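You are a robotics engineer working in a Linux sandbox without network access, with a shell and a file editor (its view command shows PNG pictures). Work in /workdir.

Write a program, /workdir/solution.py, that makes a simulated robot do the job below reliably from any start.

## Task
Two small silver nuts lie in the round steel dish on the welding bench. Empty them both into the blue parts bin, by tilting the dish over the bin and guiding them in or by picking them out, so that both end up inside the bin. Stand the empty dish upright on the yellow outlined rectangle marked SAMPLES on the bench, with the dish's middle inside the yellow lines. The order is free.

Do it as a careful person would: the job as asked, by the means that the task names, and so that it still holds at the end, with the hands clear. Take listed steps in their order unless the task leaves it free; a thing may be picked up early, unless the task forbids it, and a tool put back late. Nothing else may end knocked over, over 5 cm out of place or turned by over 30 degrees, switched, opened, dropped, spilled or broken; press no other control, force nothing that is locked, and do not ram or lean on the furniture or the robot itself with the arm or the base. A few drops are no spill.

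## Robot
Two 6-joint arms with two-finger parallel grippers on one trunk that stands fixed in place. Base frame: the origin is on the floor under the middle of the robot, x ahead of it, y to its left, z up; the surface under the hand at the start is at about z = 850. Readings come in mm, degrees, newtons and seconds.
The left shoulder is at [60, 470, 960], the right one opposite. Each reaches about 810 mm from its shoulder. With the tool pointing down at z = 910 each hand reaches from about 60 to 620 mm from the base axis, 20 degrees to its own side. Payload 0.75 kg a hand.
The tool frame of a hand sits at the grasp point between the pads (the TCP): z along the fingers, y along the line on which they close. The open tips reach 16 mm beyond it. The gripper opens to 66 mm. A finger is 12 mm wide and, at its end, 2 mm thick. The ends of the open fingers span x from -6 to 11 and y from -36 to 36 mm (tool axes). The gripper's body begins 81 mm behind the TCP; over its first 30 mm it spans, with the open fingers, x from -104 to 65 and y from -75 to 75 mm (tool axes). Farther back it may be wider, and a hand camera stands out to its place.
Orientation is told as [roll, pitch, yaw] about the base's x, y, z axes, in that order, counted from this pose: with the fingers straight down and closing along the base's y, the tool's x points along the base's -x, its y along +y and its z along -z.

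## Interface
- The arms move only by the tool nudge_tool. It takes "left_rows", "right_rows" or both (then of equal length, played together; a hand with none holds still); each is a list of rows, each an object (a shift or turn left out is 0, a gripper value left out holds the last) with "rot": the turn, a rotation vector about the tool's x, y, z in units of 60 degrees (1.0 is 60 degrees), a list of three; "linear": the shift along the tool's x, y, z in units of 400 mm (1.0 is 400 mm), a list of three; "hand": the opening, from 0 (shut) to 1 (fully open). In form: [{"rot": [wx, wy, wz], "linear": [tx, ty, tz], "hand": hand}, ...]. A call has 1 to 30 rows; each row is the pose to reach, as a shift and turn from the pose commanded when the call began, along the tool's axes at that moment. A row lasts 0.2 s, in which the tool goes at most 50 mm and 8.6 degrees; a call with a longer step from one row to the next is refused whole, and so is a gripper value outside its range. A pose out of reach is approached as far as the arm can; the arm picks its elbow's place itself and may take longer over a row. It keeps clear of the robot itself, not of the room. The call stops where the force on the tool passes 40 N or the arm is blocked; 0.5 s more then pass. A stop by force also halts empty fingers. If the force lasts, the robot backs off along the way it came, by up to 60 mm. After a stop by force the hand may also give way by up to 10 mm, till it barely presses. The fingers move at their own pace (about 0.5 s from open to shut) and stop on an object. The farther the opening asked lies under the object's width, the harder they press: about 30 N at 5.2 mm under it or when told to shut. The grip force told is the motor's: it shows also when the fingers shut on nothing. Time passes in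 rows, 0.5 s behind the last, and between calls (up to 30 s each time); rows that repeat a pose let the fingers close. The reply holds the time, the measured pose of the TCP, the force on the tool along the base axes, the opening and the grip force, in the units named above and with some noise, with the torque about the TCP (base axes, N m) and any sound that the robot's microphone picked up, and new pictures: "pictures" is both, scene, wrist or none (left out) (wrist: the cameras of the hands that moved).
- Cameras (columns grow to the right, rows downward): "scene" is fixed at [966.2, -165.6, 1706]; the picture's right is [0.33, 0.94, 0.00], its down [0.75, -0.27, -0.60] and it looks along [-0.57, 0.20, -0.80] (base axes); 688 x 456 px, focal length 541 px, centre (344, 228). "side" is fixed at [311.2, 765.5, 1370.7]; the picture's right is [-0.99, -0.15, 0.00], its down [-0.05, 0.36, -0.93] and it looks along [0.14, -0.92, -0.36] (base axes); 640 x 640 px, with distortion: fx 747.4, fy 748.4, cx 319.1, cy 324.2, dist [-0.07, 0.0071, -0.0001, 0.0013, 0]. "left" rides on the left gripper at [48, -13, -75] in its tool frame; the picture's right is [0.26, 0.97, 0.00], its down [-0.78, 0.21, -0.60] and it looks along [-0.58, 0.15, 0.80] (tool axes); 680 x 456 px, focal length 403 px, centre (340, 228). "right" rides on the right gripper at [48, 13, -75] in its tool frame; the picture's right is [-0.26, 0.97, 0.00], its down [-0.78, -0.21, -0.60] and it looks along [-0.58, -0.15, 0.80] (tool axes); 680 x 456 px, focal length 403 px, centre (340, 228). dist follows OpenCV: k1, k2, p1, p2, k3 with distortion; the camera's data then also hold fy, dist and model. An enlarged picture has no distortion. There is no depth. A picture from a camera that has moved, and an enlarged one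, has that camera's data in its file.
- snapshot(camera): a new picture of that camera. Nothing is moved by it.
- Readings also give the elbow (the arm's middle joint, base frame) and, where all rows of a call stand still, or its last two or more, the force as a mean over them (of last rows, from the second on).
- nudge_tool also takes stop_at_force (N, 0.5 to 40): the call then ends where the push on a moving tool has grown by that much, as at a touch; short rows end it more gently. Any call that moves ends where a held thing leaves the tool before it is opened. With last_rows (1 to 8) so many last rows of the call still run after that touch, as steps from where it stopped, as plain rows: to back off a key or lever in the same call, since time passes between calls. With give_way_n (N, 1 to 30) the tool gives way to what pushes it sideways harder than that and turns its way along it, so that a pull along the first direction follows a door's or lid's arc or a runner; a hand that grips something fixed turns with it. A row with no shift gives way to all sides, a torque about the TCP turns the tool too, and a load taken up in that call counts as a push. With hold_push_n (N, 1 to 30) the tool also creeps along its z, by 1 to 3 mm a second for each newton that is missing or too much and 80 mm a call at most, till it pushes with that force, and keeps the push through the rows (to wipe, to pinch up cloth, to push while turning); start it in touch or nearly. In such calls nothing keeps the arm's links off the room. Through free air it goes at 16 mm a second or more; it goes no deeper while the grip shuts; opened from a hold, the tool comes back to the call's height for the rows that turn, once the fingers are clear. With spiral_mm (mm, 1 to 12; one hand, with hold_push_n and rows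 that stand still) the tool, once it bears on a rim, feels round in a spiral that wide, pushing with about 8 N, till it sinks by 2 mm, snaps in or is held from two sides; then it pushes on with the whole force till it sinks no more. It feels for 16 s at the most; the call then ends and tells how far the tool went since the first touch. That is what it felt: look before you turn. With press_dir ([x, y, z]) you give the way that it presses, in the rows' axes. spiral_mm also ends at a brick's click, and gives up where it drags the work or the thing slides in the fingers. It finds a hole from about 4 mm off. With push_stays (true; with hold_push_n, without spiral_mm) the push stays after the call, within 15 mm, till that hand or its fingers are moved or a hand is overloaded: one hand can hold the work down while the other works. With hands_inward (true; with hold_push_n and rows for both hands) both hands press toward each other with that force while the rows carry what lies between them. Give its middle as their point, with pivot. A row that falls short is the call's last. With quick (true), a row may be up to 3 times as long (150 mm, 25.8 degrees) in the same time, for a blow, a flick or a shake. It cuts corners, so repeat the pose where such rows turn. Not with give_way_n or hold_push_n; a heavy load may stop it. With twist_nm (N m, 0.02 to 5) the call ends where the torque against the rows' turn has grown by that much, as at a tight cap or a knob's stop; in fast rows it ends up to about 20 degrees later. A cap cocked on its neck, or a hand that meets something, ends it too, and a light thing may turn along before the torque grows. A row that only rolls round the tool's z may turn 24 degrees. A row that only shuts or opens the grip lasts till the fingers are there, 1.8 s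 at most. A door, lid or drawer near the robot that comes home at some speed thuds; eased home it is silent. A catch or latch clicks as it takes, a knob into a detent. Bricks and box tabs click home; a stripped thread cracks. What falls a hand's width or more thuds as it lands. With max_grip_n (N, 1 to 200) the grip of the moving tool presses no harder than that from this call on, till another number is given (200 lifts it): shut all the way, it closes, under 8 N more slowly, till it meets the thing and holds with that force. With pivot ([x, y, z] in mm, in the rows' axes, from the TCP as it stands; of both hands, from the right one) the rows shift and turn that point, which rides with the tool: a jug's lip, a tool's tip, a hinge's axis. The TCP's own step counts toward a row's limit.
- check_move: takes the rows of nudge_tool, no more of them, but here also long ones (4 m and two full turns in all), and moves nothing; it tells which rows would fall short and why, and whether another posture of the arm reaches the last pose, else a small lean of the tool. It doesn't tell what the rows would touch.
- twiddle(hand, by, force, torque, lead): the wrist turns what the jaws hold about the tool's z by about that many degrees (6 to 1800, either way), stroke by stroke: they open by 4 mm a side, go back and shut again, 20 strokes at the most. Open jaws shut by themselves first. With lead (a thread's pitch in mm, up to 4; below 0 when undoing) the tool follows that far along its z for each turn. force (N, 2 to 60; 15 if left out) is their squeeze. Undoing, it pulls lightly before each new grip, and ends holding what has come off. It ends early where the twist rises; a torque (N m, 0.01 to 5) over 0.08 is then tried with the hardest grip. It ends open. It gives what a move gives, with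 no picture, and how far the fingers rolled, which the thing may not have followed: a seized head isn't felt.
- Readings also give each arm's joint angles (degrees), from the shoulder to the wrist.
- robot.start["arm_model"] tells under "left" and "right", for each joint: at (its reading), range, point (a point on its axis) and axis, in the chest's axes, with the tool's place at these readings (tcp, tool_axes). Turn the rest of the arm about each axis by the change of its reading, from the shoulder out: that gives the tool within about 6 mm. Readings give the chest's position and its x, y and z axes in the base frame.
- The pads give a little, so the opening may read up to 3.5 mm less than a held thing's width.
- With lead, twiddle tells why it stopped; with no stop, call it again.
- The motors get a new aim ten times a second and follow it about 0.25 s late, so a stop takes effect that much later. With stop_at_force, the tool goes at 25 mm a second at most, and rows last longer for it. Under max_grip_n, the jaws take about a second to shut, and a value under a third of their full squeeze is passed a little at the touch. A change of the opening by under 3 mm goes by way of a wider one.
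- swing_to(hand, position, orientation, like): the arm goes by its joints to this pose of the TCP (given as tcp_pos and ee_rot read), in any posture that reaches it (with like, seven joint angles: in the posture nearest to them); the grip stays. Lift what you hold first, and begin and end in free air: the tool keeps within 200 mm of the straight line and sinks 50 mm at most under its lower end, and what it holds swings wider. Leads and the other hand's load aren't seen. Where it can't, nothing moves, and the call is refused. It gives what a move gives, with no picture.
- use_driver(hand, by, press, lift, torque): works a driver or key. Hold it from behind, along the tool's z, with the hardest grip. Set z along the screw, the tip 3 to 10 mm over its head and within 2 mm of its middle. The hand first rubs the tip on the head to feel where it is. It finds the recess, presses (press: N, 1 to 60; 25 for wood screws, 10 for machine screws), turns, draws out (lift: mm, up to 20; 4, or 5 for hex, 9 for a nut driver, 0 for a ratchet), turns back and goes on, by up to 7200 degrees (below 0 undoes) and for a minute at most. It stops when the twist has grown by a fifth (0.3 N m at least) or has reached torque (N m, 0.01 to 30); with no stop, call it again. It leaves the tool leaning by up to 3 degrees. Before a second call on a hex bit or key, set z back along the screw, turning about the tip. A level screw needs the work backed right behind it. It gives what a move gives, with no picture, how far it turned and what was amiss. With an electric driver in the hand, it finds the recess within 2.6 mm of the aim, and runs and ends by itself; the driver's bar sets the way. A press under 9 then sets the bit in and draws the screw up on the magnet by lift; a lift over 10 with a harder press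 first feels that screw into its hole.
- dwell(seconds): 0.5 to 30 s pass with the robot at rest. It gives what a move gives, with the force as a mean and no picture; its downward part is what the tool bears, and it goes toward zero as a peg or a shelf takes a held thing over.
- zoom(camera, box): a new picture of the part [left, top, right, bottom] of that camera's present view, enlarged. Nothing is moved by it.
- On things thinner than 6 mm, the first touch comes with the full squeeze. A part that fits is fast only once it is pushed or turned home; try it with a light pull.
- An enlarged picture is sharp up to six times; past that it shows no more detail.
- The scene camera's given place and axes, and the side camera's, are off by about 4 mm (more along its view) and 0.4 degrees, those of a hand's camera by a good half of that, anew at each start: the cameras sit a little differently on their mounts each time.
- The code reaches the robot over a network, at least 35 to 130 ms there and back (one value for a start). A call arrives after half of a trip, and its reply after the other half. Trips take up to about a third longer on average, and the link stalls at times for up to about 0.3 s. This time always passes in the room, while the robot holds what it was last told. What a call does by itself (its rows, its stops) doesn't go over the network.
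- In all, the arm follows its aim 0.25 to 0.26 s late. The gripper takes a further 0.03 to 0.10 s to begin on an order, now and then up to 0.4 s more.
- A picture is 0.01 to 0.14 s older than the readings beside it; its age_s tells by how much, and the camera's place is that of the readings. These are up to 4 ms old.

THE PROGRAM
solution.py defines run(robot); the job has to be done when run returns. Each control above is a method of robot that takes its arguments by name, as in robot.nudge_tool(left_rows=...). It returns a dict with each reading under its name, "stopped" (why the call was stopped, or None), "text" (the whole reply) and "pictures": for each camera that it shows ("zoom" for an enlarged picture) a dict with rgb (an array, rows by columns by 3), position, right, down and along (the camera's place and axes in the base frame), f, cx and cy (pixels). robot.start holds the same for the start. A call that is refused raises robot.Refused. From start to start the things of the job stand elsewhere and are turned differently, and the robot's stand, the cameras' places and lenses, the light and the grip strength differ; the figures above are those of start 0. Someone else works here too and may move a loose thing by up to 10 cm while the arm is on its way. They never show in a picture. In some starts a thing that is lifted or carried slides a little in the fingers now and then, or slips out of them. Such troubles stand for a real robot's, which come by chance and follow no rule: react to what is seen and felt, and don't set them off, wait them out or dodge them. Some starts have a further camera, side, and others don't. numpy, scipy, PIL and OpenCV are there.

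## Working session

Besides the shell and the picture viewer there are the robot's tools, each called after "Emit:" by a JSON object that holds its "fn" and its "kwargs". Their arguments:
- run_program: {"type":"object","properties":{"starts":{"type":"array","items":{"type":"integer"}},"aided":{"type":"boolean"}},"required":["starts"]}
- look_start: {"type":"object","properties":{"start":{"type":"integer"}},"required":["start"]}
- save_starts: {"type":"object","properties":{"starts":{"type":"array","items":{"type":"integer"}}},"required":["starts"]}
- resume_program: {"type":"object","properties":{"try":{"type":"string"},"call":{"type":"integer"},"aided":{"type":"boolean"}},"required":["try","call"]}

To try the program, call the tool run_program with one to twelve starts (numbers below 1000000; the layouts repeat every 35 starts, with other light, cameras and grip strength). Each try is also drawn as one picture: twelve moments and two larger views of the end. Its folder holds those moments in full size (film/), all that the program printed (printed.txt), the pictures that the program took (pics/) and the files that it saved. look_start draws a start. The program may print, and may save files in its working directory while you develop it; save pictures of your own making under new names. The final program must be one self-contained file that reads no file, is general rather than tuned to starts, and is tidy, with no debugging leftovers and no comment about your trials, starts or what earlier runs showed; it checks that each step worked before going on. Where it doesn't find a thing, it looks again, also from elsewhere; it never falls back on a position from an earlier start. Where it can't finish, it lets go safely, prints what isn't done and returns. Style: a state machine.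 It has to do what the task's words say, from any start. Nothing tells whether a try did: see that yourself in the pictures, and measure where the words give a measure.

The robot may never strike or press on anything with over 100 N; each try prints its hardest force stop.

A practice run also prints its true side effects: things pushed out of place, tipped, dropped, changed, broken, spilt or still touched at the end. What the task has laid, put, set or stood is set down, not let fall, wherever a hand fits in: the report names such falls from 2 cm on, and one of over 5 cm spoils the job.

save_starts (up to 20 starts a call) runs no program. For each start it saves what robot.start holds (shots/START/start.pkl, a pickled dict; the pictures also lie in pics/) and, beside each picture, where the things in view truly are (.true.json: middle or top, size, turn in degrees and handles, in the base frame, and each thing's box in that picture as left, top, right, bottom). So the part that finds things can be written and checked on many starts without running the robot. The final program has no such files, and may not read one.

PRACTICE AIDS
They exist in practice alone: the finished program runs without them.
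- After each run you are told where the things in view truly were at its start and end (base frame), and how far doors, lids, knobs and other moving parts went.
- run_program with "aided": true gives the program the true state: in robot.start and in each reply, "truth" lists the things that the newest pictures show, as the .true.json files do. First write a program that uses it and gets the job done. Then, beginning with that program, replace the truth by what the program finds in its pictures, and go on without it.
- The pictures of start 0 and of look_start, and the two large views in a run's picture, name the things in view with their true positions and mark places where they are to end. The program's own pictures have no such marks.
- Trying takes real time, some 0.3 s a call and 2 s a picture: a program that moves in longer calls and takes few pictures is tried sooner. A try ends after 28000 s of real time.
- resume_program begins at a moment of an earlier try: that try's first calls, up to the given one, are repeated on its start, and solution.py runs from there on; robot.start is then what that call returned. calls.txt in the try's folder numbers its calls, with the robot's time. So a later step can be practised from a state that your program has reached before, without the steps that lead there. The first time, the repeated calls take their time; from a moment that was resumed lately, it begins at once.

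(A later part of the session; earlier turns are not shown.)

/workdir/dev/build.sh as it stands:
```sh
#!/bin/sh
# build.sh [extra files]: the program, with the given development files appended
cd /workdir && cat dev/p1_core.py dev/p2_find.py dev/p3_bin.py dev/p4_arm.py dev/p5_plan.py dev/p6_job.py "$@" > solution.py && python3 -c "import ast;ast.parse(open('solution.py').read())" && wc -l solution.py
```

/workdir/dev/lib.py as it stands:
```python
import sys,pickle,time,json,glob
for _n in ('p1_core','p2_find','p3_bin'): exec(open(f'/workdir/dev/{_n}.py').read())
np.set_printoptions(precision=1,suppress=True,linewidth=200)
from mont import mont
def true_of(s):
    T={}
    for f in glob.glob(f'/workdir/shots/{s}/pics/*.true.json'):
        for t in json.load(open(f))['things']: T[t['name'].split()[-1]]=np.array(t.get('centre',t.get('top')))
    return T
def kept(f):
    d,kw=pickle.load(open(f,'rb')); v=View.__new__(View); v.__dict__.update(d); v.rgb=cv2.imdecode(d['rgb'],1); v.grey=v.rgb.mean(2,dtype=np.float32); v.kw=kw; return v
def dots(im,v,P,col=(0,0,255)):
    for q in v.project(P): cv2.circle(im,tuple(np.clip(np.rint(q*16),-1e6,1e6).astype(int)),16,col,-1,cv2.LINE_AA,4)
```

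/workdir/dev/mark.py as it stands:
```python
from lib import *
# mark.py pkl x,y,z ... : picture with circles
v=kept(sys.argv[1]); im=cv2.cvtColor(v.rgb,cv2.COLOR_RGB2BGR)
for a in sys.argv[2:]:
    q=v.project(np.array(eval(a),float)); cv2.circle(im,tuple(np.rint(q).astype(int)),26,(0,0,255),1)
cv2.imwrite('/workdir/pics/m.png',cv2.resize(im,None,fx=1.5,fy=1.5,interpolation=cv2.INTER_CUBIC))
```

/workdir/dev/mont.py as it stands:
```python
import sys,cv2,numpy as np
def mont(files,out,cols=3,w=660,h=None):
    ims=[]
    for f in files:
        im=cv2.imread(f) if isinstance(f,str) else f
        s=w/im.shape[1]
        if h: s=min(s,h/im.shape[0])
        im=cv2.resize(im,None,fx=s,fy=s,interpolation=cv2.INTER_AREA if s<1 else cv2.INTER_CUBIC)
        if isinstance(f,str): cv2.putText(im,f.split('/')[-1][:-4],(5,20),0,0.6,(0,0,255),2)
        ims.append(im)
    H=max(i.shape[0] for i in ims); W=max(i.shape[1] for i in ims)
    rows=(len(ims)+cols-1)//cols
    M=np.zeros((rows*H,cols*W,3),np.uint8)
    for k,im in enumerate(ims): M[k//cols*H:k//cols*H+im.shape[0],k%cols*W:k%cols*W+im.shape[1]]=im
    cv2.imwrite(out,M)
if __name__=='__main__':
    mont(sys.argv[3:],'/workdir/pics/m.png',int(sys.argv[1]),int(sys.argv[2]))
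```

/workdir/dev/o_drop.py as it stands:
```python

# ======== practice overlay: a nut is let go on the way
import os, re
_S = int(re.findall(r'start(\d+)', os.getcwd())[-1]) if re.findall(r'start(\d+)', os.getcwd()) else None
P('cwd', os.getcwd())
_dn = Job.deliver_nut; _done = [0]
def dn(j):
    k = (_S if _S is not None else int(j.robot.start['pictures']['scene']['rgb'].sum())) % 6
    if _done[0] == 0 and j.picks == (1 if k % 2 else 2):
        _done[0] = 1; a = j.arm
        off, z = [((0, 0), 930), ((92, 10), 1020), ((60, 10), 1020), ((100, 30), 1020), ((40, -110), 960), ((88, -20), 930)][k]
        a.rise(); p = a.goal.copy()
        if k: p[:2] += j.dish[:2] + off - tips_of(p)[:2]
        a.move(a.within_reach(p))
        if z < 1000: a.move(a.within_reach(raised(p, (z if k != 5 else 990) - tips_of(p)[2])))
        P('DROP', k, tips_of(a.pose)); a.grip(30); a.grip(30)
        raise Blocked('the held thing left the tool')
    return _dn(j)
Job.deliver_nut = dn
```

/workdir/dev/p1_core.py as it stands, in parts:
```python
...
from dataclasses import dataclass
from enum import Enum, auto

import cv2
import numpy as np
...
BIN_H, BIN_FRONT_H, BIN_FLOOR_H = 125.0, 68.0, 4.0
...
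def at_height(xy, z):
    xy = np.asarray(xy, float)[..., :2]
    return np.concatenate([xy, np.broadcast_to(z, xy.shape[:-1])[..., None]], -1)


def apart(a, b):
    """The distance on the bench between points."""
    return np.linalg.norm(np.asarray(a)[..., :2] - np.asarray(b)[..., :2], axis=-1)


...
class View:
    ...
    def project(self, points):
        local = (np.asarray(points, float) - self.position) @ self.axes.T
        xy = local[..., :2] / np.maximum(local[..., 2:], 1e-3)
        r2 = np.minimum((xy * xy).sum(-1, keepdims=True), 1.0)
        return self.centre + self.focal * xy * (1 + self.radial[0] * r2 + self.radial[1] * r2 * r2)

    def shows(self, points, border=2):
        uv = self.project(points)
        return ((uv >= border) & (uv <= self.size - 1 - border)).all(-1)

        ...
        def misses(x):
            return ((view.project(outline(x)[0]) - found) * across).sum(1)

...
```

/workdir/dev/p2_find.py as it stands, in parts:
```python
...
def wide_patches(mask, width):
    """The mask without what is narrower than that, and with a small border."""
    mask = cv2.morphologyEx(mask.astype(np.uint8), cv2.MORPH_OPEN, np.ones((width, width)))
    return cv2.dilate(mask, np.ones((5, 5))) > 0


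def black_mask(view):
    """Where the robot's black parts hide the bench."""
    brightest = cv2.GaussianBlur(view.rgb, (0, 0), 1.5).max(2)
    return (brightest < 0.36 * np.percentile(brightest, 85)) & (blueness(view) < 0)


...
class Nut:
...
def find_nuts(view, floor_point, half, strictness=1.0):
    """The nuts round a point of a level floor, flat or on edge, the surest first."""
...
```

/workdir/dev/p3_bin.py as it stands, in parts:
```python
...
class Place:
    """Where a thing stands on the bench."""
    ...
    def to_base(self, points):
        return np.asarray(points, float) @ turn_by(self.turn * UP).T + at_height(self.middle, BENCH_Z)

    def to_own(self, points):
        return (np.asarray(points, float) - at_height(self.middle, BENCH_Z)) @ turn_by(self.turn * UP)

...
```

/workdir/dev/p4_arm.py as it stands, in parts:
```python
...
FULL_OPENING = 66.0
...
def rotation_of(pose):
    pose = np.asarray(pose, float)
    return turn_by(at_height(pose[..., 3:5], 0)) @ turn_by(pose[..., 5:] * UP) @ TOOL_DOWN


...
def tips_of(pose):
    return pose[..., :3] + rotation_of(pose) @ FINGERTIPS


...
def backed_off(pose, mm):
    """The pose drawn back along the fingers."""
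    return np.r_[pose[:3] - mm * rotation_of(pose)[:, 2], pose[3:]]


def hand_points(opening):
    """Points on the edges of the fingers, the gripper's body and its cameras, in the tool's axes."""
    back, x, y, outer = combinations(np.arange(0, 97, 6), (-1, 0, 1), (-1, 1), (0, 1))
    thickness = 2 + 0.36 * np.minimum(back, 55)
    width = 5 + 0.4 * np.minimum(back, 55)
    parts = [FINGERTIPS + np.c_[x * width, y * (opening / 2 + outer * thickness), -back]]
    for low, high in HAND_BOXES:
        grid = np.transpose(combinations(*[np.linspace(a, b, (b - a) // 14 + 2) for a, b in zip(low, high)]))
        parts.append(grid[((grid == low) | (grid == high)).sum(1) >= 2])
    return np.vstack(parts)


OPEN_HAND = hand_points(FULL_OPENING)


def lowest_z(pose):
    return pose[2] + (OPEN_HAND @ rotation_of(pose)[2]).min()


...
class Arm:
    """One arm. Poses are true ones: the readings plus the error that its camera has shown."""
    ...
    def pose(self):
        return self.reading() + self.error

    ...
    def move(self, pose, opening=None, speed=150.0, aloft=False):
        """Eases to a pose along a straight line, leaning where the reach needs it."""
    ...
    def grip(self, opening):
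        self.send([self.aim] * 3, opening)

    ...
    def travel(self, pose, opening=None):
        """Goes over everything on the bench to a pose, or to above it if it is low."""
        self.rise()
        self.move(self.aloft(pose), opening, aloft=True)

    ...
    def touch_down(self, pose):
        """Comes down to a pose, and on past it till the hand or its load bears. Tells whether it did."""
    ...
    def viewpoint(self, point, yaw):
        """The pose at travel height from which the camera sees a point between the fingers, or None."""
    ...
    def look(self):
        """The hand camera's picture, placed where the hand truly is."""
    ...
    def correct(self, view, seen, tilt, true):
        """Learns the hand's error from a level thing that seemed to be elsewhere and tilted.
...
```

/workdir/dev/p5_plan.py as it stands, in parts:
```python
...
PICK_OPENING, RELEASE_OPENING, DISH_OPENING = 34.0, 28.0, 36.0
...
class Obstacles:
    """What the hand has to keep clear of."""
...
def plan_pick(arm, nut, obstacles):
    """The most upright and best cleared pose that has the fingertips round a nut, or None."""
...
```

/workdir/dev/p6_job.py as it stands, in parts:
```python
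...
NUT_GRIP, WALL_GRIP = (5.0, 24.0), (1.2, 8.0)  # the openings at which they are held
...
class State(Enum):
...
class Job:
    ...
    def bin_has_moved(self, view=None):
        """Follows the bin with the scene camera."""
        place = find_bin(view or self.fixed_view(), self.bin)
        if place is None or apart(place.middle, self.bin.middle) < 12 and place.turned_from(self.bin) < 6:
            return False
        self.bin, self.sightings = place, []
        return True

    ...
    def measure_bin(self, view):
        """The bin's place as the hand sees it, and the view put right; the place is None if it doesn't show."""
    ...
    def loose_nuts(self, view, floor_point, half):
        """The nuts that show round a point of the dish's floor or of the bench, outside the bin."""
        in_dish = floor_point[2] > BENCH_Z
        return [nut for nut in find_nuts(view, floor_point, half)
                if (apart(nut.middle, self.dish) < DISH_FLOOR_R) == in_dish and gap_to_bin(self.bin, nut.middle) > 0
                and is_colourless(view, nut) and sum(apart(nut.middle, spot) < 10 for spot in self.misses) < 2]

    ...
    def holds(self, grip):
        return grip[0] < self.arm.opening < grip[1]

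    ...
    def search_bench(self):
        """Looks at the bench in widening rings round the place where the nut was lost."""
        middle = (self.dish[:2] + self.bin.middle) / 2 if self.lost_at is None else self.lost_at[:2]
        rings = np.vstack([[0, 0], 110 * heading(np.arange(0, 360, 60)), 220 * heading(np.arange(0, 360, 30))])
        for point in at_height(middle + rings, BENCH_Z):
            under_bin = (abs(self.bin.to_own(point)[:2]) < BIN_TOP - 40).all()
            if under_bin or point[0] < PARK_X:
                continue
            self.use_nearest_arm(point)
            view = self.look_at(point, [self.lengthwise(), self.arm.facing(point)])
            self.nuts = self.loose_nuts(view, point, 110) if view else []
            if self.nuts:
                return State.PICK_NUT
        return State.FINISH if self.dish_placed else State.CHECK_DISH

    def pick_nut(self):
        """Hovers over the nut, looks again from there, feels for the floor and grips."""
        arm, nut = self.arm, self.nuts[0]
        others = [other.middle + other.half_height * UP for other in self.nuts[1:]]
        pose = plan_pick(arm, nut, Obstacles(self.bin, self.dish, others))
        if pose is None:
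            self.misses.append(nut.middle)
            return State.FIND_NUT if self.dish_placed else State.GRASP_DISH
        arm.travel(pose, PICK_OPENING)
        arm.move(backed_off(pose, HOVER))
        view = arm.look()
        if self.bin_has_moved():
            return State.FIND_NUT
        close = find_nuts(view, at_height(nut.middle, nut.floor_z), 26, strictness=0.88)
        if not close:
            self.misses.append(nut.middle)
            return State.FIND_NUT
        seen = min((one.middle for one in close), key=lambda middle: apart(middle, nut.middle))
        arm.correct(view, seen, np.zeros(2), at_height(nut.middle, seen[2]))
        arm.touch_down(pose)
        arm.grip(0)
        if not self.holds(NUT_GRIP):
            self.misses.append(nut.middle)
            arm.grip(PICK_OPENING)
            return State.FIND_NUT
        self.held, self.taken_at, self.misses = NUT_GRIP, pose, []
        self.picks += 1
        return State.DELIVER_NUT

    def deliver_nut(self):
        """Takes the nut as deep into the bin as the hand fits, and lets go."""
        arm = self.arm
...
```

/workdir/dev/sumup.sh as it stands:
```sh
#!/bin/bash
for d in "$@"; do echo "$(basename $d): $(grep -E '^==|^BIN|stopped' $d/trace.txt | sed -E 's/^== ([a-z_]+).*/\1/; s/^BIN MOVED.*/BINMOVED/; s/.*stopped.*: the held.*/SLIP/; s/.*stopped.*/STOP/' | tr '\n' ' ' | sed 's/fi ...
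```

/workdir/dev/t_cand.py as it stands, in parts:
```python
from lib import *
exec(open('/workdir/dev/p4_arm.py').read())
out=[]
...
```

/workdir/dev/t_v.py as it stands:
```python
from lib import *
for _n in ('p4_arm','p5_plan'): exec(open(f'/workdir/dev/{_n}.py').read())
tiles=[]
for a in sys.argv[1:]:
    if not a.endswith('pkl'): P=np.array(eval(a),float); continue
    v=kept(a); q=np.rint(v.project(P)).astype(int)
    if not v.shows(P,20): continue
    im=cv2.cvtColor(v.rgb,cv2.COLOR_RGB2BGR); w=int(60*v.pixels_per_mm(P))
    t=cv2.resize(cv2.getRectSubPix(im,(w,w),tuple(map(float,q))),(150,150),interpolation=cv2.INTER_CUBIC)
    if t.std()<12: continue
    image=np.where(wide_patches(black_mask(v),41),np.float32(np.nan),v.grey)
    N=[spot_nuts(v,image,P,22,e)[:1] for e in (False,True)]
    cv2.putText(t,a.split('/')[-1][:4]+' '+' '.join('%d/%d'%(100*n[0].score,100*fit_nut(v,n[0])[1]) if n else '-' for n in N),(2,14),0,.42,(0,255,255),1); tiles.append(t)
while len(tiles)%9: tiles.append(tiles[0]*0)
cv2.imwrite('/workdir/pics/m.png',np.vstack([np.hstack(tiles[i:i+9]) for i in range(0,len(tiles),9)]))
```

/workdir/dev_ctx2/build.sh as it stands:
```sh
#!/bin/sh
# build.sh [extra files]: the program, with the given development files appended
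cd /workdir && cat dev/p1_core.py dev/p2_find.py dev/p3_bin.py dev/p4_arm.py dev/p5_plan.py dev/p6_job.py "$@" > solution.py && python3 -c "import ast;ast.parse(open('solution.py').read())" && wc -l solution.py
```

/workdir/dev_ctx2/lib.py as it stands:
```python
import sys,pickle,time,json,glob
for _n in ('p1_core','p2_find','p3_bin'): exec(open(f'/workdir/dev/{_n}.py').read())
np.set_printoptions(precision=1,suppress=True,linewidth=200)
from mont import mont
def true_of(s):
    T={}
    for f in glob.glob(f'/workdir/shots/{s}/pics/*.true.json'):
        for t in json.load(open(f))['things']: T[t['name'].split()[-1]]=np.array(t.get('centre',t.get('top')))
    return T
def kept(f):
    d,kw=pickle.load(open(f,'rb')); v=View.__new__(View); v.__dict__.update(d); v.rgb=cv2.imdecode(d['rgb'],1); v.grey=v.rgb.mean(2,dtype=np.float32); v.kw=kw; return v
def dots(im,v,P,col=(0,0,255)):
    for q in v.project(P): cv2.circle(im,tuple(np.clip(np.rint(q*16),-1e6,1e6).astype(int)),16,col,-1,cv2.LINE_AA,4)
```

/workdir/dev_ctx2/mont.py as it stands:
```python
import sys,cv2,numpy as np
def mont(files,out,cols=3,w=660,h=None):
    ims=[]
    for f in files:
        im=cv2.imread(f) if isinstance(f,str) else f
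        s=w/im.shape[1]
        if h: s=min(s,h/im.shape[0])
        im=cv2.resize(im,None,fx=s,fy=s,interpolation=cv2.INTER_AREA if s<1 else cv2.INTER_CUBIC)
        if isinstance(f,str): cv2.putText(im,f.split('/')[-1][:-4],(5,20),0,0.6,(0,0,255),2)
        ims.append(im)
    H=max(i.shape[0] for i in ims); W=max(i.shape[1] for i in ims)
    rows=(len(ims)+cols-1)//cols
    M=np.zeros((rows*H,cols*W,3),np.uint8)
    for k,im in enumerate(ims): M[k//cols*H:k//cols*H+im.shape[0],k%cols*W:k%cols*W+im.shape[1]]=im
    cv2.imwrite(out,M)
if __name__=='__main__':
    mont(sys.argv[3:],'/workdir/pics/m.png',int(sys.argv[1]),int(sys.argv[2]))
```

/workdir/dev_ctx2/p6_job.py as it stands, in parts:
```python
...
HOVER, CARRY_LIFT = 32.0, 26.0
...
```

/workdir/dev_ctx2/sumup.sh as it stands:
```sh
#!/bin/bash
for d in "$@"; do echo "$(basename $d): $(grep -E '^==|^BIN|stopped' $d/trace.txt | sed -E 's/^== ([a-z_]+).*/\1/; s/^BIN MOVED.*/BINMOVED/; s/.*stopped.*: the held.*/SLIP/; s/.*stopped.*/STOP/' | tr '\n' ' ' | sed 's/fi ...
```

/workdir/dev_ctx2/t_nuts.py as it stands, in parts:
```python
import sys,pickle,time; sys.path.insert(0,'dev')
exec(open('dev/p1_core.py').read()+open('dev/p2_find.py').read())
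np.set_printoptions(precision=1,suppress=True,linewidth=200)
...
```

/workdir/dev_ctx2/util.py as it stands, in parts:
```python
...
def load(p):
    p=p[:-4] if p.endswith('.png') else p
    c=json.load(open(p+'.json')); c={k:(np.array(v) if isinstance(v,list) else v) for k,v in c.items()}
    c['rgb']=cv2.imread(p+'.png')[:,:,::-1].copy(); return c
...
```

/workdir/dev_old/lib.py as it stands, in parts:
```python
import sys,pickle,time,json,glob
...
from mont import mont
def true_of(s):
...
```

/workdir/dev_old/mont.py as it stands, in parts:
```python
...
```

View /workdir/pics/m.png

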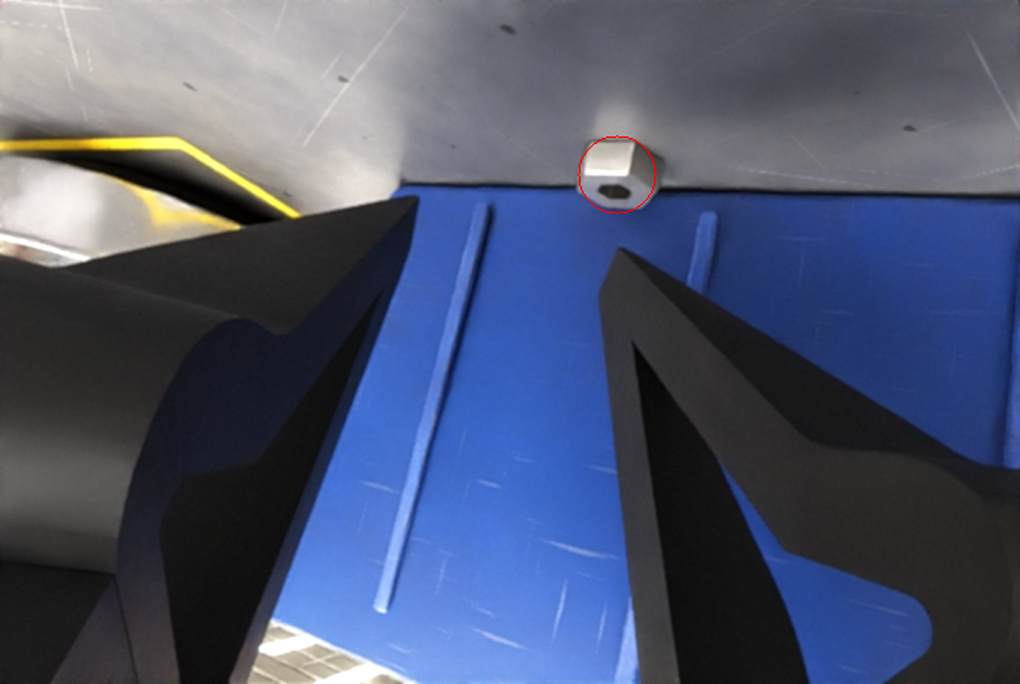

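```bash
cd /workdir/dev; cp -r /workdir/dev /workdir/dev_ctx3 2>/dev/null; python3 - <<'EOF'
import re
p=open('p6_job.py').read()
old=p[p.index("        arm.travel(pose, PICK_OPENING)\n        arm.move(backed_off(pose, HOVER))"):p.index("        self.held, self.taken_at, self.misses = NUT_GRIP")]
new='''        arm.travel(pose, PICK_OPENING)
        for _ in range(2):
            arm.move(backed_off(pose, HOVER))
            view = arm.look()
            if self.bin_has_moved():
                return State.FIND_NUT
            close = find_nuts(view, at_height(nut.middle, nut.floor_z), 30, strictness=0.88)
            if not close:
                self.misses.append(nut.middle)
                return State.FIND_NUT
            seen = min((one.middle for one in close), key=lambda middle: apart(middle, nut.middle))
            arm.correct(view, seen, np.zeros(2), at_height(nut.middle, seen[2]))
            sunk = nut.floor_z - lowest_z(arm.pose, PICK_OPENING) if arm.touch_down(pose) else 0
            arm.error[2] += sunk
            misjudged = abs(sunk) * apart(view.position, seen) / (view.position[2] - seen[2])
            if misjudged < 4:  # the flatter the camera looks, the more an error in height misleads it
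                break
        arm.grip(0)
        if not self.holds(NUT_GRIP):
            self.misses.append(nut.middle)
            arm.grip(PICK_OPENING)
            return State.FIND_NUT
'''
p=p.replace(old,new)
p=p.replace("self.nuts = self.loose_nuts(view, point, 110) if view else []","self.nuts = self.loose_nuts(self.measure_bin(view)[1], point, 110) if view else []")
open('p6_job.py','w').write(p)
a=open('p4_arm.py').read()
a=a.replace('''OPEN_HAND = hand_points(FULL_OPENING)


def lowest_z(pose):
    return pose[2] + (OPEN_HAND @ rotation_of(pose)[2]).min()
''','''def lowest_z(pose, opening=FULL_OPENING):
    return pose[2] + (hand_points(opening) @ rotation_of(pose)[2]).min()
''').replace("def hand_points(opening):","@lru_cache\ndef hand_points(opening):")
open('p4_arm.py','w').write(a)
c=open('p1_core.py').read()
c=c.replace("from enum import Enum, auto\n","from enum import Enum, auto\nfrom functools import lru_cache\n")
open('p1_core.py','w').write(c)
EOF
cat > t_wall3.py <<'EOF'
from lib import *
for _n in ('p4_arm','p5_plan'): exec(open(f'/workdir/dev/{_n}.py').read())
class R: start=pickle.load(open('/workdir/shots/1/start.pkl','rb'))
arms=[Arm(R,'left'),Arm(R,'right')]
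for b in ((570,50),(620,100),(620,150)):
  B=Place(np.array(b,float),0.)
  for off in ((-77,-40),(-79,30),(-83,-40),(-88,30)):
    for turn in (0,30):
        n=Nut(at_height(B.middle+off,854),turn,False)
        a=min(arms,key=lambda arm: max(apart(arm.shoulder, n.middle), apart(arm.shoulder, B.middle)))
        p=plan_pick(a,n,Obstacles(B,np.array([b[0]-40,b[1]-260,864.])))
        print(b,off,turn,a.side,None if p is None else (tips_of(p)-n.middle,p[3:]))
EOF
python3 t_wall3.py; python3 --version
```

```text
(570, 50) (-77, -40) 0 left (array([-4.,  0., -4.]), array([ -0., -44.,   0.]))
(570, 50) (-77, -40) 30 left (array([-4.,  0., -4.]), array([ -0., -44.,   0.]))
(570, 50) (-79, 30) 0 left (array([-3.9,  0.7, -4. ]), array([ -6.3, -35.5, -10. ]))
(570, 50) (-79, 30) 30 left (array([-4.,  0., -4.]), array([ -0., -40.,   0.]))
(570, 50) (-83, -40) 0 left (array([-3.8,  1.4, -4. ]), array([-16.4, -45.1, -20. ]))
(570, 50) (-83, -40) 30 left (array([ 0.,  0., -4.]), array([ -0., -40.,   0.]))
(570, 50) (-88, 30) 0 left (array([ 0.,  0., -4.]), array([-20. , -34.6, -30. ]))
(570, 50) (-88, 30) 30 left (array([ 0.,  0., -4.]), array([ -0., -40.,   0.]))
(620, 100) (-77, -40) 0 left (array([-4.,  0., -4.]), array([ -0., -44.,   0.]))
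(620, 100) (-77, -40) 30 left (array([-4.,  0., -4.]), array([ -0., -44.,   0.]))
(620, 100) (-79, 30) 0 left (array([-3.9,  0.7, -4. ]), array([ -6.3, -35.5, -10. ]))
(620, 100) (-79, 30) 30 left (array([-4.,  0., -4.]), array([ -0., -40.,   0.]))
(620, 100) (-83, -40) 0 left (array([-3.8,  1.4, -4. ]), array([-16.4, -45.1, -20. ]))
(620, 100) (-83, -40) 30 left (array([ 0.,  0., -4.]), array([ -0., -40.,   0.]))
(620, 100) (-88, 30) 0 left (array([ 0.,  0., -4.]), array([-20. , -34.6, -30. ]))
(620, 100) (-88, 30) 30 left (array([ 0.,  0., -4.]), array([ -0., -40.,   0.]))
(620, 150) (-77, -40) 0 left (array([-4.,  0., -4.]), array([ -0., -44.,   0.]))
(620, 150) (-77, -40) 30 left (array([-4.,  0., -4.]), array([ -0., -44.,   0.]))
(620, 150) (-79, 30) 0 left (array([-3.9,  0.7, -4. ]), array([ -6.3, -35.5, -10. ]))
(620, 150) (-79, 30) 30 left (array([-4.,  0., -4.]), array([ -0., -40.,   0.]))
(620, 150) (-83, -40) 0 left (array([-3.8,  1.4, -4. ]), array([-16.4, -45.1, -20. ]))
(620, 150) (-83, -40) 30 left (array([ 0.,  0., -4.]), array([ -0., -40.,   0.]))
(620, 150) (-88, 30) 0 left (array([ 0.,  0., -4.]), array([-20. , -34.6, -30. ]))
(620, 150) (-88, 30) 30 left (array([ 0.,  0., -4.]), array([ -0., -40.,   0.]))
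Python 3.13.15
```

```bash
cd /workdir; dev/build.sh dev/hooks.py dev/o_drop.py
```

```text
1376 solution.py
```

Emit:
{"fn": "run_program", "kwargs": {"starts": [1,7,13,19,25,5,17,9], "aided": true}}

```text
start 1: the program ran to its end; ended at 275 s after 170 calls; force stops 0; side effects: none; picture: runs/017_start1/film.png
truly, at the start (base frame, mm): M10 nut middle [390.0, 30.0, 868.0], turned -90.0 degrees; parts bin middle [570.0, 50.0, 912.0], turned 0.0 degrees; M10 nut middle [390.0, -15.0, 868.0], turned -90.0 degrees; steel parts dish middle [390.0, 10.0, 871.0], turned -90.0 degrees; yellow marked square top [530.0, -210.0, 850.0], turned -90.0 degrees
truly, at the end (base frame, mm): M10 nut middle [618.0, 125.0, 858.0], turned -43.0 degrees; parts bin middle [570.0, 50.0, 912.0], turned 0.0 degrees; M10 nut middle [597.0, 128.0, 858.0], turned 142.0 degrees; steel parts dish middle [525.0, -201.0, 871.0], turned -110.0 degrees; yellow marked square top [530.0, -210.0, 850.0], turned -90.0 degrees; marker pen middle [575.0, 275.0, 859.0], turned -88.0 degrees; scouring pad middle [660.0, -260.0, 856.0], turned -2.0 degrees
truly, parts that move: brush start button slides from 0 (shut) to 4 (open) mm: -0 at the start, -0 to -0 on the way, -0 at the end
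DELIVER_NUT was interrupted: the held thing left the tool
Done: both nuts are in the bin and the dish stands on the yellow rectangle.

start 7: the program ran to its end; ended at 269 s after 157 calls; force stops 0; side effects: none; picture: runs/017_start7/film.png
truly, at the start (base frame, mm): M10 nut middle [440.0, 80.0, 868.0], turned -90.0 degrees; parts bin middle [620.0, 100.0, 912.0], turned 0.0 degrees; M10 nut middle [440.0, 35.0, 868.0], turned -90.0 degrees; steel parts dish middle [440.0, 60.0, 871.0], turned -90.0 degrees; yellow marked square top [580.0, -160.0, 850.0], turned -90.0 degrees
truly, at the end (base frame, mm): M10 nut middle [626.0, 162.0, 862.0], turned 104.0 degrees; parts bin middle [622.0, 100.0, 912.0], turned 0.0 degrees; M10 nut middle [659.0, 174.0, 858.0], turned -145.0 degrees; steel parts dish middle [581.0, -156.0, 871.0], turned -112.0 degrees; yellow marked square top [580.0, -160.0, 850.0], turned -90.0 degrees
truly, parts that move: brush start button slides from 0 (shut) to 4 (open) mm: -0 at the start, -0 to -0 on the way, -0 at the end
DELIVER_NUT was interrupted: the held thing left the tool
Done: both nuts are in the bin and the dish stands on the yellow rectangle.

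start 13: the program ran to its end; ended at 265 s after 155 calls; force stops 0; side effects: none; picture: runs/017_start13/film.png
truly, at the start (base frame, mm): M10 nut middle [440.0, 80.0, 868.0], turned -90.0 degrees; parts bin middle [620.0, 100.0, 912.0], turned 0.0 degrees; M10 nut middle [440.0, 35.0, 868.0], turned -90.0 degrees; steel parts dish middle [440.0, 60.0, 871.0], turned -90.0 degrees; yellow marked square top [580.0, -160.0, 850.0], turned -90.0 degrees
truly, at the end (base frame, mm): M10 nut middle [678.0, 73.0, 862.0], turned -76.0 degrees; parts bin middle [620.0, 100.0, 912.0], turned 0.0 degrees; M10 nut middle [671.0, 97.0, 858.0], turned -37.0 degrees; steel parts dish middle [586.0, -156.0, 871.0], turned -112.0 degrees; yellow marked square top [580.0, -160.0, 850.0], turned -90.0 degrees; marker pen middle [625.0, 325.0, 859.0], turned -88.0 degrees
truly, parts that move: brush start button slides from 0 (shut) to 4 (open) mm: -0 at the start, -0 to -0 on the way, -0 at the end
DELIVER_NUT was interrupted: the held thing left the tool
DELIVER_NUT was interrupted: stopped in row 14 (left hand): the held thing left the tool; the commanded pose is now the measured one
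Done: both nuts are in the bin and the dish stands on the yellow rectangle.

start 19: the program ran to its end; ended at 271 s after 160 calls; force stops 0; side effects: none; picture: runs/017_start19/film.png
truly, at the start (base frame, mm): M10 nut middle [390.0, 80.0, 868.0], turned -90.0 degrees; parts bin middle [570.0, 100.0, 912.0], turned 0.0 degrees; M10 nut middle [390.0, 35.0, 868.0], turned -90.0 degrees; steel parts dish middle [390.0, 60.0, 871.0], turned -90.0 degrees; yellow marked square top [530.0, -160.0, 850.0], turned -90.0 degrees
truly, at the end (base frame, mm): M10 nut middle [570.0, 167.0, 858.0], turned -57.0 degrees; parts bin middle [573.0, 101.0, 912.0], turned 1.0 degrees; M10 nut middle [612.0, 117.0, 858.0], turned -157.0 degrees; steel parts dish middle [528.0, -156.0, 871.0], turned -108.0 degrees; yellow marked square top [530.0, -160.0, 850.0], turned -90.0 degrees; marker pen middle [575.0, 325.0, 859.0], turned -88.0 degrees
truly, parts that move: brush start button slides from 0 (shut) to 4 (open) mm: -0 at the start, -0 to -0 on the way, -0 at the end
DELIVER_NUT was interrupted: the held thing left the tool
Done: both nuts are in the bin and the dish stands on the yellow rectangle.

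start 25: the program ran to its end; ended at 265 s after 160 calls; force stops 0; side effects: none; picture: runs/017_start25/film.png
truly, at the start (base frame, mm): M10 nut middle [390.0, 80.0, 868.0], turned -90.0 degrees; parts bin middle [570.0, 100.0, 912.0], turned 0.0 degrees; M10 nut middle [390.0, 35.0, 868.0], turned -90.0 degrees; steel parts dish middle [390.0, 60.0, 871.0], turned -90.0 degrees; yellow marked square top [530.0, -160.0, 850.0], turned -90.0 degrees; marker pen middle [575.0, 325.0, 859.0], turned -88.0 degrees
truly, at the end (base frame, mm): M10 nut middle [596.0, 156.0, 858.0], turned 91.0 degrees; parts bin middle [570.0, 100.0, 912.0], turned 0.0 degrees; M10 nut middle [630.0, 158.0, 858.0], turned 90.0 degrees; steel parts dish middle [527.0, -158.0, 871.0], turned -110.0 degrees; yellow marked square top [530.0, -160.0, 850.0], turned -90.0 degrees; marker pen middle [575.0, 325.0, 859.0], turned -88.0 degrees
truly, parts that move: brush start button slides from 0 (shut) to 4 (open) mm: -0 at the start, -0 to -0 on the way, -0 at the end
DELIVER_NUT was interrupted: the held thing left the tool
Done: both nuts are in the bin and the dish stands on the yellow rectangle.

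start 5: the program ran to its end; ended at 292 s after 172 calls; force stops 0; side effects: none; picture: runs/017_start5/film.png
truly, at the start (base frame, mm): M10 nut middle [390.0, 80.0, 868.0], turned -90.0 degrees; parts bin middle [570.0, 100.0, 912.0], turned 0.0 degrees; M10 nut middle [390.0, 35.0, 868.0], turned -90.0 degrees; steel parts dish middle [390.0, 60.0, 871.0], turned -90.0 degrees; yellow marked square top [530.0, -160.0, 850.0], turned -90.0 degrees
truly, at the end (base frame, mm): M10 nut middle [558.0, 140.0, 858.0], turned 178.0 degrees; parts bin middle [570.0, 100.0, 912.0], turned 0.0 degrees; M10 nut middle [597.0, 111.0, 858.0], turned -1.0 degrees; steel parts dish middle [529.0, -158.0, 871.0], turned -112.0 degrees; yellow marked square top [530.0, -160.0, 850.0], turned -90.0 degrees; marker pen middle [575.0, 325.0, 859.0], turned -88.0 degrees
truly, parts that move: brush start button slides from 0 (shut) to 4 (open) mm: -0 at the start, -0 to -0 on the way, -0 at the end
DELIVER_NUT was interrupted: the held thing left the tool
Done: both nuts are in the bin and the dish stands on the yellow rectangle.

start 17: the program ran to its end; ended at 284 s after 174 calls; force stops 0; side effects: none; picture: runs/017_start17/film.png
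truly, at the start (base frame, mm): M10 nut middle [390.0, 80.0, 868.0], turned -90.0 degrees; parts bin middle [570.0, 100.0, 912.0], turned 0.0 degrees; M10 nut middle [390.0, 35.0, 868.0], turned -90.0 degrees; steel parts dish middle [390.0, 60.0, 871.0], turned -90.0 degrees; yellow marked square top [530.0, -160.0, 850.0], turned -90.0 degrees
truly, at the end (base frame, mm): M10 nut middle [600.0, 165.0, 862.0], turned 20.0 degrees; parts bin middle [570.0, 100.0, 912.0], turned 0.0 degrees; M10 nut middle [570.0, 180.0, 858.0], turned -157.0 degrees; steel parts dish middle [536.0, -155.0, 871.0], turned -111.0 degrees; yellow marked square top [530.0, -160.0, 850.0], turned -90.0 degrees; marker pen middle [575.0, 325.0, 859.0], turned -88.0 degrees
truly, parts that move: brush start button slides from 0 (shut) to 4 (open) mm: -0 at the start, -0 to -0 on the way, -0 at the end
DELIVER_NUT was interrupted: the held thing left the tool
Done: both nuts are in the bin and the dish stands on the yellow rectangle.

start 9: the program ran to its end; ended at 453 s after 278 calls; force stops 0; side effects: none; picture: runs/017_start9/film.png
truly, at the start (base frame, mm): M10 nut middle [390.0, 80.0, 868.0], turned -90.0 degrees; parts bin middle [570.0, 100.0, 912.0], turned 0.0 degrees; M10 nut middle [390.0, 35.0, 868.0], turned -90.0 degrees; steel parts dish middle [390.0, 60.0, 871.0], turned -90.0 degrees; yellow marked square top [530.0, -160.0, 850.0], turned -90.0 degrees; marker pen middle [575.0, 325.0, 859.0], turned -88.0 degrees
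truly, at the end (base frame, mm): M10 nut middle [534.0, 172.0, 858.0], turned -115.0 degrees; parts bin middle [570.0, 100.0, 912.0], turned 0.0 degrees; M10 nut middle [572.0, 168.0, 858.0], turned -57.0 degrees; steel parts dish middle [520.0, -153.0, 871.0], turned -104.0 degrees; yellow marked square top [530.0, -160.0, 850.0], turned -90.0 degrees; marker pen middle [575.0, 325.0, 859.0], turned -88.0 degrees
truly, parts that move: brush start button slides from 0 (shut) to 4 (open) mm: -0 at the start, -0 to -0 on the way, -0 at the end
DELIVER_NUT was interrupted: the held thing left the tool
Not done: 1 of the nuts can't be seen in the bin.
```

```bash
cd /workdir; dev/sumup.sh runs/017* | cut -c1-330; grep -nE '^==|DROP|find_nuts Nut|plan_pick|stopped|fit_bin' runs/017_start9/trace.txt | cut -c1-200 | head -90
```

```text
017_start1: survey find_nut pick_nut recover survey NUT find_nut search_bin search_dish pick_nut grasp_dish carry_dish check_dish find_nut search_bin search_dish search_bench pick_nut deliver_nut check_bin find_nut check_dish finish 
017_start13: survey find_nut pick_nut recover survey NUT find_nut search_bin search_dish search_bench pick_nut grasp_dish carry_dish check_dish find_nut search_bin search_dish search_bench pick_nut deliver_nut SLIP recover survey find_nut search_bin check_dish finish 
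017_start17: survey find_nut pick_nut recover survey NUT find_nut search_bin search_dish search_bench pick_nut grasp_dish carry_dish check_dish find_nut search_bin search_dish search_bench pick_nut deliver_nut check_bin find_nut check_dish finish 
017_start19: survey find_nut pick_nut recover survey NUT find_nut search_bin search_dish search_bench pick_nut grasp_dish carry_dish check_dish find_nut search_bin search_dish search_bench pick_nut deliver_nut check_bin find_nut check_dish finish 
017_start25: survey find_nut pick_nut recover survey NUT find_nut search_bin search_dish search_bench pick_nut grasp_dish carry_dish check_dish find_nut search_bin search_dish search_bench pick_nut deliver_nut check_bin find_nut check_dish finish 
017_start5: survey find_nut pick_nut recover survey NUT find_nut search_bin search_dish search_bench pick_nut grasp_dish carry_dish check_dish find_nut search_bin search_dish search_bench pick_nut deliver_nut check_bin find_nut check_dish finish 
017_start7: survey find_nut pick_nut recover survey NUT find_nut search_bin search_dish search_bench pick_nut grasp_dish carry_dish check_dish find_nut search_bin search_dish search_bench pick_nut deliver_nut check_bin find_nut check_dish finish 
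017_start9: survey find_nut pick_nut recover survey NUT NUT find_nut search_bin search_dish search_bench DISH find_nut search_bin search_dish search_bench pick_nut find_nut search_bin search_dish search_bench finish 
2:== survey in_bin 0
5:    fit_bin Place([575.7  99.1] 360.9) 6.48 [-0.1  0.3] 0.89
9:== find_nut in_bin 0
15:    fit_bin Place([575.6  99.2] 360.9) 6.59 [-0.1  0.3] 0.88
21:    find_nuts Nut([397.2  81.1 868. ] 56 0.60) Nut([395.5  36.1 868. ] -0 0.59)
22:== pick_nut in_bin 0
23:    plan_pick [397.   78.1 880.    0.   -0.  -94.4]
29:    fit_bin Place([575.7  99.1] 360.8) 6.55 [-0.1  0.3] 0.88
30:    find_nuts Nut([399.3  81.  868. ] -1 0.66)
44:DROP 3 [ 495.6   90.3 1019.6]
47:== recover in_bin 0
49:== survey in_bin 0
52:    fit_bin Place([576.2  99.3] 360.6) 5.84 [-0.1  0. ] 0.85
55:== find_nut in_bin 0
60:    fit_bin Place([575.5  99.1] 360.9) 6.64 [-0.1  0.3] 0.86
66:    find_nuts Nut([394.5  36.2 868. ] -2 0.69) Nut([345.8  76.5 868. ] 49 0.61)
67:== pick_nut in_bin 0
68:    plan_pick [394.4  33.2 880.    0.   -0.  -92.3]
74:    fit_bin Place([575.4  99.2] 360.9) 6.50 [-0.1  0.3] 0.85
75:    find_nuts Nut([398.6  36.7 868. ] 4 0.68)
87:== deliver_nut in_bin 0
91:    fit_bin Place([575.1  99. ] 360.9) 6.61 [-0.1  0.2] 0.86
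96:    fit_bin Place([576.   98.8] 361.0) 3.40 [-0.   0.1] 0.76
99:    fit_bin Place([572.5  99.3] 357.5) 4.28 [ 1.  -0.1] 0.88
109:== check_bin in_bin 0
114:    fit_bin Place([576.2  99.7] 357.0) 0.06 [-0.1  0.3] 1.00
117:    find_nuts Nut([580.5 167.5 858. ] 30 0.51)
118:== find_nut in_bin 1 [580.5 167.5 858. ]
123:    fit_bin Place([575.5  99. ] 360.8) 6.52 [-0.1  0.3] 0.87
129:    find_nuts Nut([345.2  75.3 868. ] 46 0.51)
130:== pick_nut in_bin 1 [580.5 167.5 858. ]
131:    plan_pick [ 349.2   73.5  880.3    4.9   10.9 -204.3]
137:    fit_bin Place([575.5  99.1] 360.9) 6.55 [-0.1  0.3] 0.86
138:    find_nuts Nut([348.6  71.9 868. ] 48 0.58) Nut([340.5  90.7 872.5] 67 EDGE 0.48)
149:== deliver_nut in_bin 1 [580.5 167.5 858. ]
153:    fit_bin Place([575.3  99. ] 361.0) 6.37 [-0.1  0.3] 0.87
158:    fit_bin Place([576.4  98.9] 360.9) 3.02 [0. 0.] 0.71
161:    fit_bin Place([573.  101.6] 357.4) 0.12 [ 1.8 -0.4] 0.91
171:== check_bin in_bin 1 [580.5 167.5 858. ]
176:    fit_bin Place([573.9  99.6] 357.4) 1.02 [-0.6 -1.9] 0.86
183:    fit_bin Place([570.3 101.2] 356.8) 2.60 [0.6 3. ] 0.77
187:== find_nut in_bin 1
192:    fit_bin Place([575.5  99. ] 361.0) 6.52 [-0.1  0.3] 0.88
199:== search_bin in_bin 1
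203:    fit_bin Place([575.2  94.7] 357.5) 1.34 [-0.4 -0.4] 0.87
211:    fit_bin Place([576.8 103.9] 356.6) -0.46 [ 2.1 -1.2] 0.84
215:== search_dish in_bin 1
220:    fit_bin Place([575.4  99.1] 360.8) 6.69 [-0.1  0.3] 0.85
231:    fit_bin Place([575.5  99.1] 361.0) 6.50 [-0.1  0.3] 0.86
238:== search_bench in_bin 1
242:    fit_bin Place([572.1 105.3] 357.4) -0.57 [0.3 1. ] 0.64
248:    fit_bin Place([570.2 101.9] 358.5) -1.91 [ 0.2 -0.8] 0.70
254:    fit_bin Place([576.8  94.8] 357.2) -1.62 [-0.3  0.6] 0.87
260:    fit_bin Place([583.   94.8] 358.3) 4.59 [ 1.7 -0.5] 0.96
266:    fit_bin Place([578.5  98.5] 358.1) -0.47 [ 0.1 -0.4] 0.81
272:    fit_bin Place([575.7  98. ] 356.7) -2.81 [-0.3  0.9] 0.80
278:    fit_bin Place([567.6 107.6] 357.2) -1.77 [ 0.3 -0.2] 0.98
284:    fit_bin Place([570.9 103.9] 357.3) 5.13 [0.3 1.1] 0.97
290:    fit_bin Place([577.3  96.6] 358.1) 1.00 [-1.7  0. ] 0.89
296:    fit_bin Place([570.8  96.9] 357.8) 1.02 [ 0.5 -0.1] 0.88
302:    fit_bin Place([581.8  91.3] 537.3) -0.10 [-0.1  0.5] 0.97
308:    fit_bin Place([590.2  96.8] 356.9) 1.55 [-0.3 -0.6] 0.62
314:    fit_bin Place([590.5  93.3] 358.2) 0.05 [ 0.1 -0. ] 1.00
320:    fit_bin Place([573.6 100.6] 357.1) -0.79 [-0.2 -0.7] 0.94
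326:    fit_bin Place([566.8 107.7] 357.6) 2.83 [-1.2 -1.5] 0.86
333:    fit_bin Place([594.1 139.6] 356.6) 1.24 [-0.1  0.1] 0.29
338:    fit_bin Place([597.6 201.1] 627.3) -0.87 [0.4 0.5] 0.40
339:    find_nuts Nut([666.5  81.5 858.5] -16 EDGE 0.51)
340:== check_dish in_bin 1
345:== grasp_dish in_bin 1
348:    fit_bin Place([575.6  99.1] 361.0) 6.36 [-0.1  0.2] 0.87
355:    fit_bin Place([575.5  99.1] 360.9) 6.49 [-0.1  0.3] 0.85
368:    fit_bin Place([575.6  99.1] 360.8) 6.76 [-0.1  0.3] 0.85
373:== carry_dish in_bin 1
378:    fit_bin Place([575.5  99.2] 360.9) 6.38 [-0.1  0.3] 0.87
383:    fit_bin Place([575.6  99. ] 360.8) 6.74 [-0.1  0.2] 0.86
387:    fit_bin Place([575.5  98.8] 361.1) 6.19 [-0.1  0.2] 0.84
391:    fit_bin Place([575.5  99. ] 361.0) 6.34 [-0.1  0.2] 0.86
395:    fit_bin Place([575.5  99. ] 361.0) 6.41 [-0.1  0.2] 0.87
406:== check_dish in_bin 1
411:== find_nut in_bin 1
417:    fit_bin Place([575.4  99. ] 360.9) 6.63 [-0.1  0.2] 0.85
424:== search_bin in_bin 1
429:    fit_bin Place([572.2  99.9] 357.5) 2.25 [1.4 0.8] 0.87
437:    fit_bin Place([576.4 103.8] 356.7) -0.08 [ 1.7 -1.5] 0.71
441:== search_dish in_bin 1
447:    fit_bin Place([575.8  99.3] 360.9) 6.39 [-0.1  0.2] 0.80
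458:    fit_bin Place([575.5  99. ] 360.9) 6.39 [-0.1  0.2] 0.85
465:== search_bench in_bin 1
470:    fit_bin Place([571.   97.4] 357.8) 1.67 [0.4 1.4] 0.88
```

```bash
cd /workdir/dev; ls ../runs/017_start9 | grep -E 'left_(check_bin|search_bin)' | tr '\n' ' '; F=$(ls ../runs/017_start9/v*left_*bin.pkl); python3 t_v.py 540,172,854 $F 578,168,854 $F; cp ../pics/m.png ../pics/m1.png; python3 mark.py $(ls ../runs/017_start9/v*left_search_bin.pkl | head -1) 540,172,858 578,168,858
```

```text
v014_left_check_bin.pkl v022_left_check_bin.pkl v023_left_check_bin.pkl v026_left_search_bin.pkl v027_left_search_bin.pkl v062_left_search_bin.pkl v063_left_search_bin.pkl v085_left_search_bin.pkl v086_left_search_bin.pkl 
```

View /workdir/pics/m1.png

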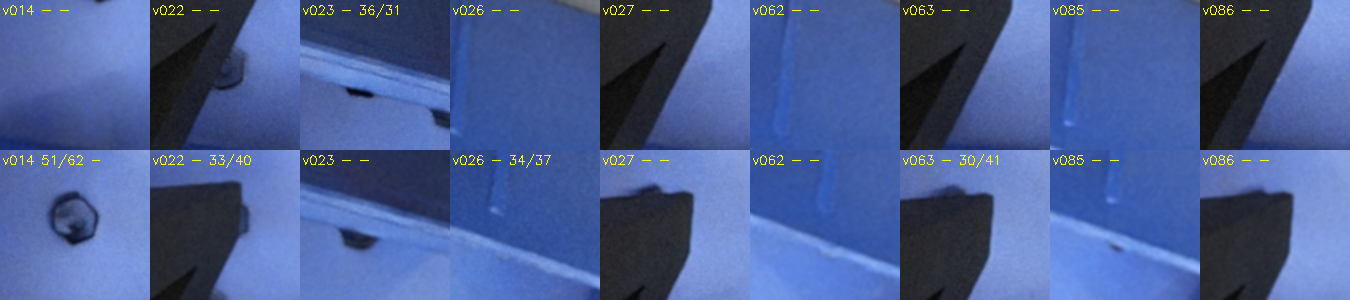

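View /workdir/pics/m.png

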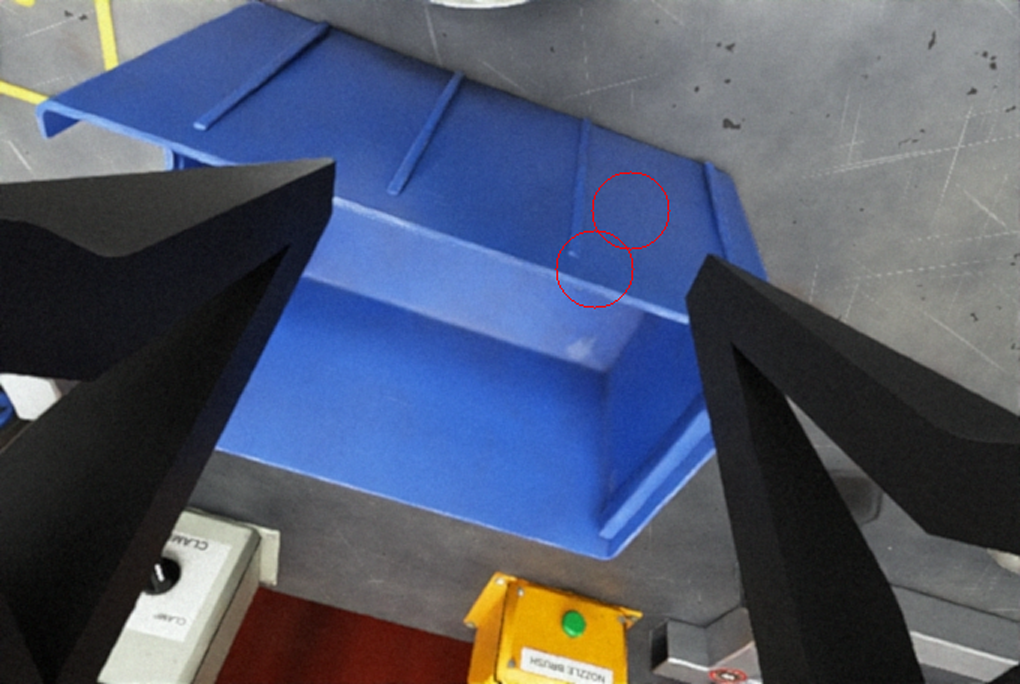

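```bash
cd /workdir/dev; cat > t_cover.py <<'EOF'
from lib import *
for _n in ('p4_arm','p5_plan'): exec(open(f'/workdir/dev/{_n}.py').read())
class R: start=pickle.load(open('/workdir/shots/1/start.pkl','rb'))
arm=Arm(R,'left')
v0=kept('/workdir/runs/017_start9/v026_left_search_bin.pkl'); p0=v0.kw['pose']; R0=rotation_of(p0)
cpos=R0.T@(v0.position-p0[:3]); cax=v0.axes@R0
mask=cv2.dilate(wide_patches(black_mask(v0),15).astype(np.uint8),np.ones((21,21)))>0
mask[:100]=0
gx,gy=np.meshgrid(np.linspace(-58,58,9),np.linspace(-96,96,13)); G=np.c_[gx.ravel(),gy.ravel(),np.full(gx.size,8.)]
def cover(B,pose):
    v=copy.copy(v0); Rr=rotation_of(pose); v.position=pose[:3]+Rr@cpos; v.axes=cax@Rr.T
    P=B.to_base(G); uv=np.clip(np.rint(v.project(P)).astype(int),0,v.size-1)
    ok=v.shows(P,15)&~mask[uv[:,1],uv[:,0]]
    c=B.to_own(v.position)
    top=G+(c-G)*((BIN_H-8)/(c[2]-8)); lip=G+(c-G)*((BIN_FRONT_H-8)/(c[2]-8))
    ok&=(abs(top[:,0])<64)&(top[:,1]<106)&(lip[:,1]>-104)
    return ok
if __name__=='__main__':
  for b in ((570,50),(570,100),(570,150),(620,100),(620,150),(620,20),(570,-30)):
    B=Place(np.array(b,float),0.); print(b)
    for yaw in (-180,-150,-120,-90,90,120):
        row=[]
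        for y in (-55,0,55):
            p=arm.viewpoint(B.to_base([0,y,4]),yaw)
            row.append(None if p is None else cover(B,p))
        got=[r for r in row if r is not None]
        ends=[r for r in row[::2] if r is not None]
        print('   ',yaw,[None if r is None else round(r.mean(),2).item() for r in row],'ends %.2f'%np.any(ends,0).mean() if ends else '')
EOF
python3 t_cover.py
```

```text
(570, 50)
    -180 [0.78, 0.96, 0.77] ends 0.90
    -150 [0.74, 0.77, 0.59] ends 0.74
    -120 [0.74, 0.62, 0.54] ends 0.74
    -90 [0.6, 0.62, 0.54] ends 0.72
    90 [0.67, 0.73, 0.59] ends 0.82
    120 [None, 0.92, 0.8] ends 0.80
(570, 100)
    -180 [0.76, 0.93, 0.81] ends 0.95
    -150 [0.8, 0.85, 0.64] ends 0.84
    -120 [0.74, 0.69, 0.54] ends 0.74
    -90 [0.66, 0.77, 0.62] ends 0.73
    90 [0.78, 0.82, 0.58] ends 0.85
    120 [0.87, 0.91, 0.79] ends 1.00
(570, 150)
    -180 [0.76, 0.92, 0.89] ends 1.00
    -150 [0.77, 0.89, 0.71] ends 0.86
    -120 [0.72, 0.77, 0.62] ends 0.72
    -90 [0.71, 0.77, 0.62] ends 0.71
    90 [0.89, 0.82, 0.67] ends 0.97
    120 [0.89, 0.91, 0.79] ends 1.00
(620, 100)
    -180 [0.78, 0.95, 0.74] ends 0.90
    -150 [0.78, 0.77, 0.59] ends 0.78
    -120 [0.74, 0.62, 0.54] ends 0.74
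    -90 [0.62, 0.54, 0.41] ends 0.67
    90 [0.67, 0.62, 0.51] ends 0.74
    120 [0.75, 0.95, 0.81] ends 1.00
(620, 150)
    -180 [0.77, 0.93, 0.81] ends 0.96
    -150 [0.81, 0.85, 0.64] ends 0.85
    -120 [0.74, 0.69, 0.54] ends 0.74
    -90 [0.59, 0.62, 0.48] ends 0.65
    90 [0.67, 0.73, 0.51] ends 0.74
    120 [0.87, 0.93, 0.8] ends 1.00
(620, 20)
    -180 [0.81, 0.85, 0.7] ends 0.85
    -150 [0.74, 0.62, 0.54] ends 0.74
    -120 [0.62, 0.54, 0.38] ends 0.62
    -90 [0.41, 0.42, 0.3] ends 0.45
    90 [0.44, 0.52, 0.44] ends 0.60
    120 [None, 0.83, 0.83] ends 0.83
(570, -30)
    -180 [0.79, 0.85, 0.72] ends 0.83
    -150 [0.68, 0.62, 0.54] ends 0.68
    -120 [0.62, 0.46, 0.38] ends 0.62
    -90 [0.48, 0.48, 0.34] ends 0.52
    90 [0.56, 0.63, 0.44] ends 0.63
    120 [None, None, None] 
```

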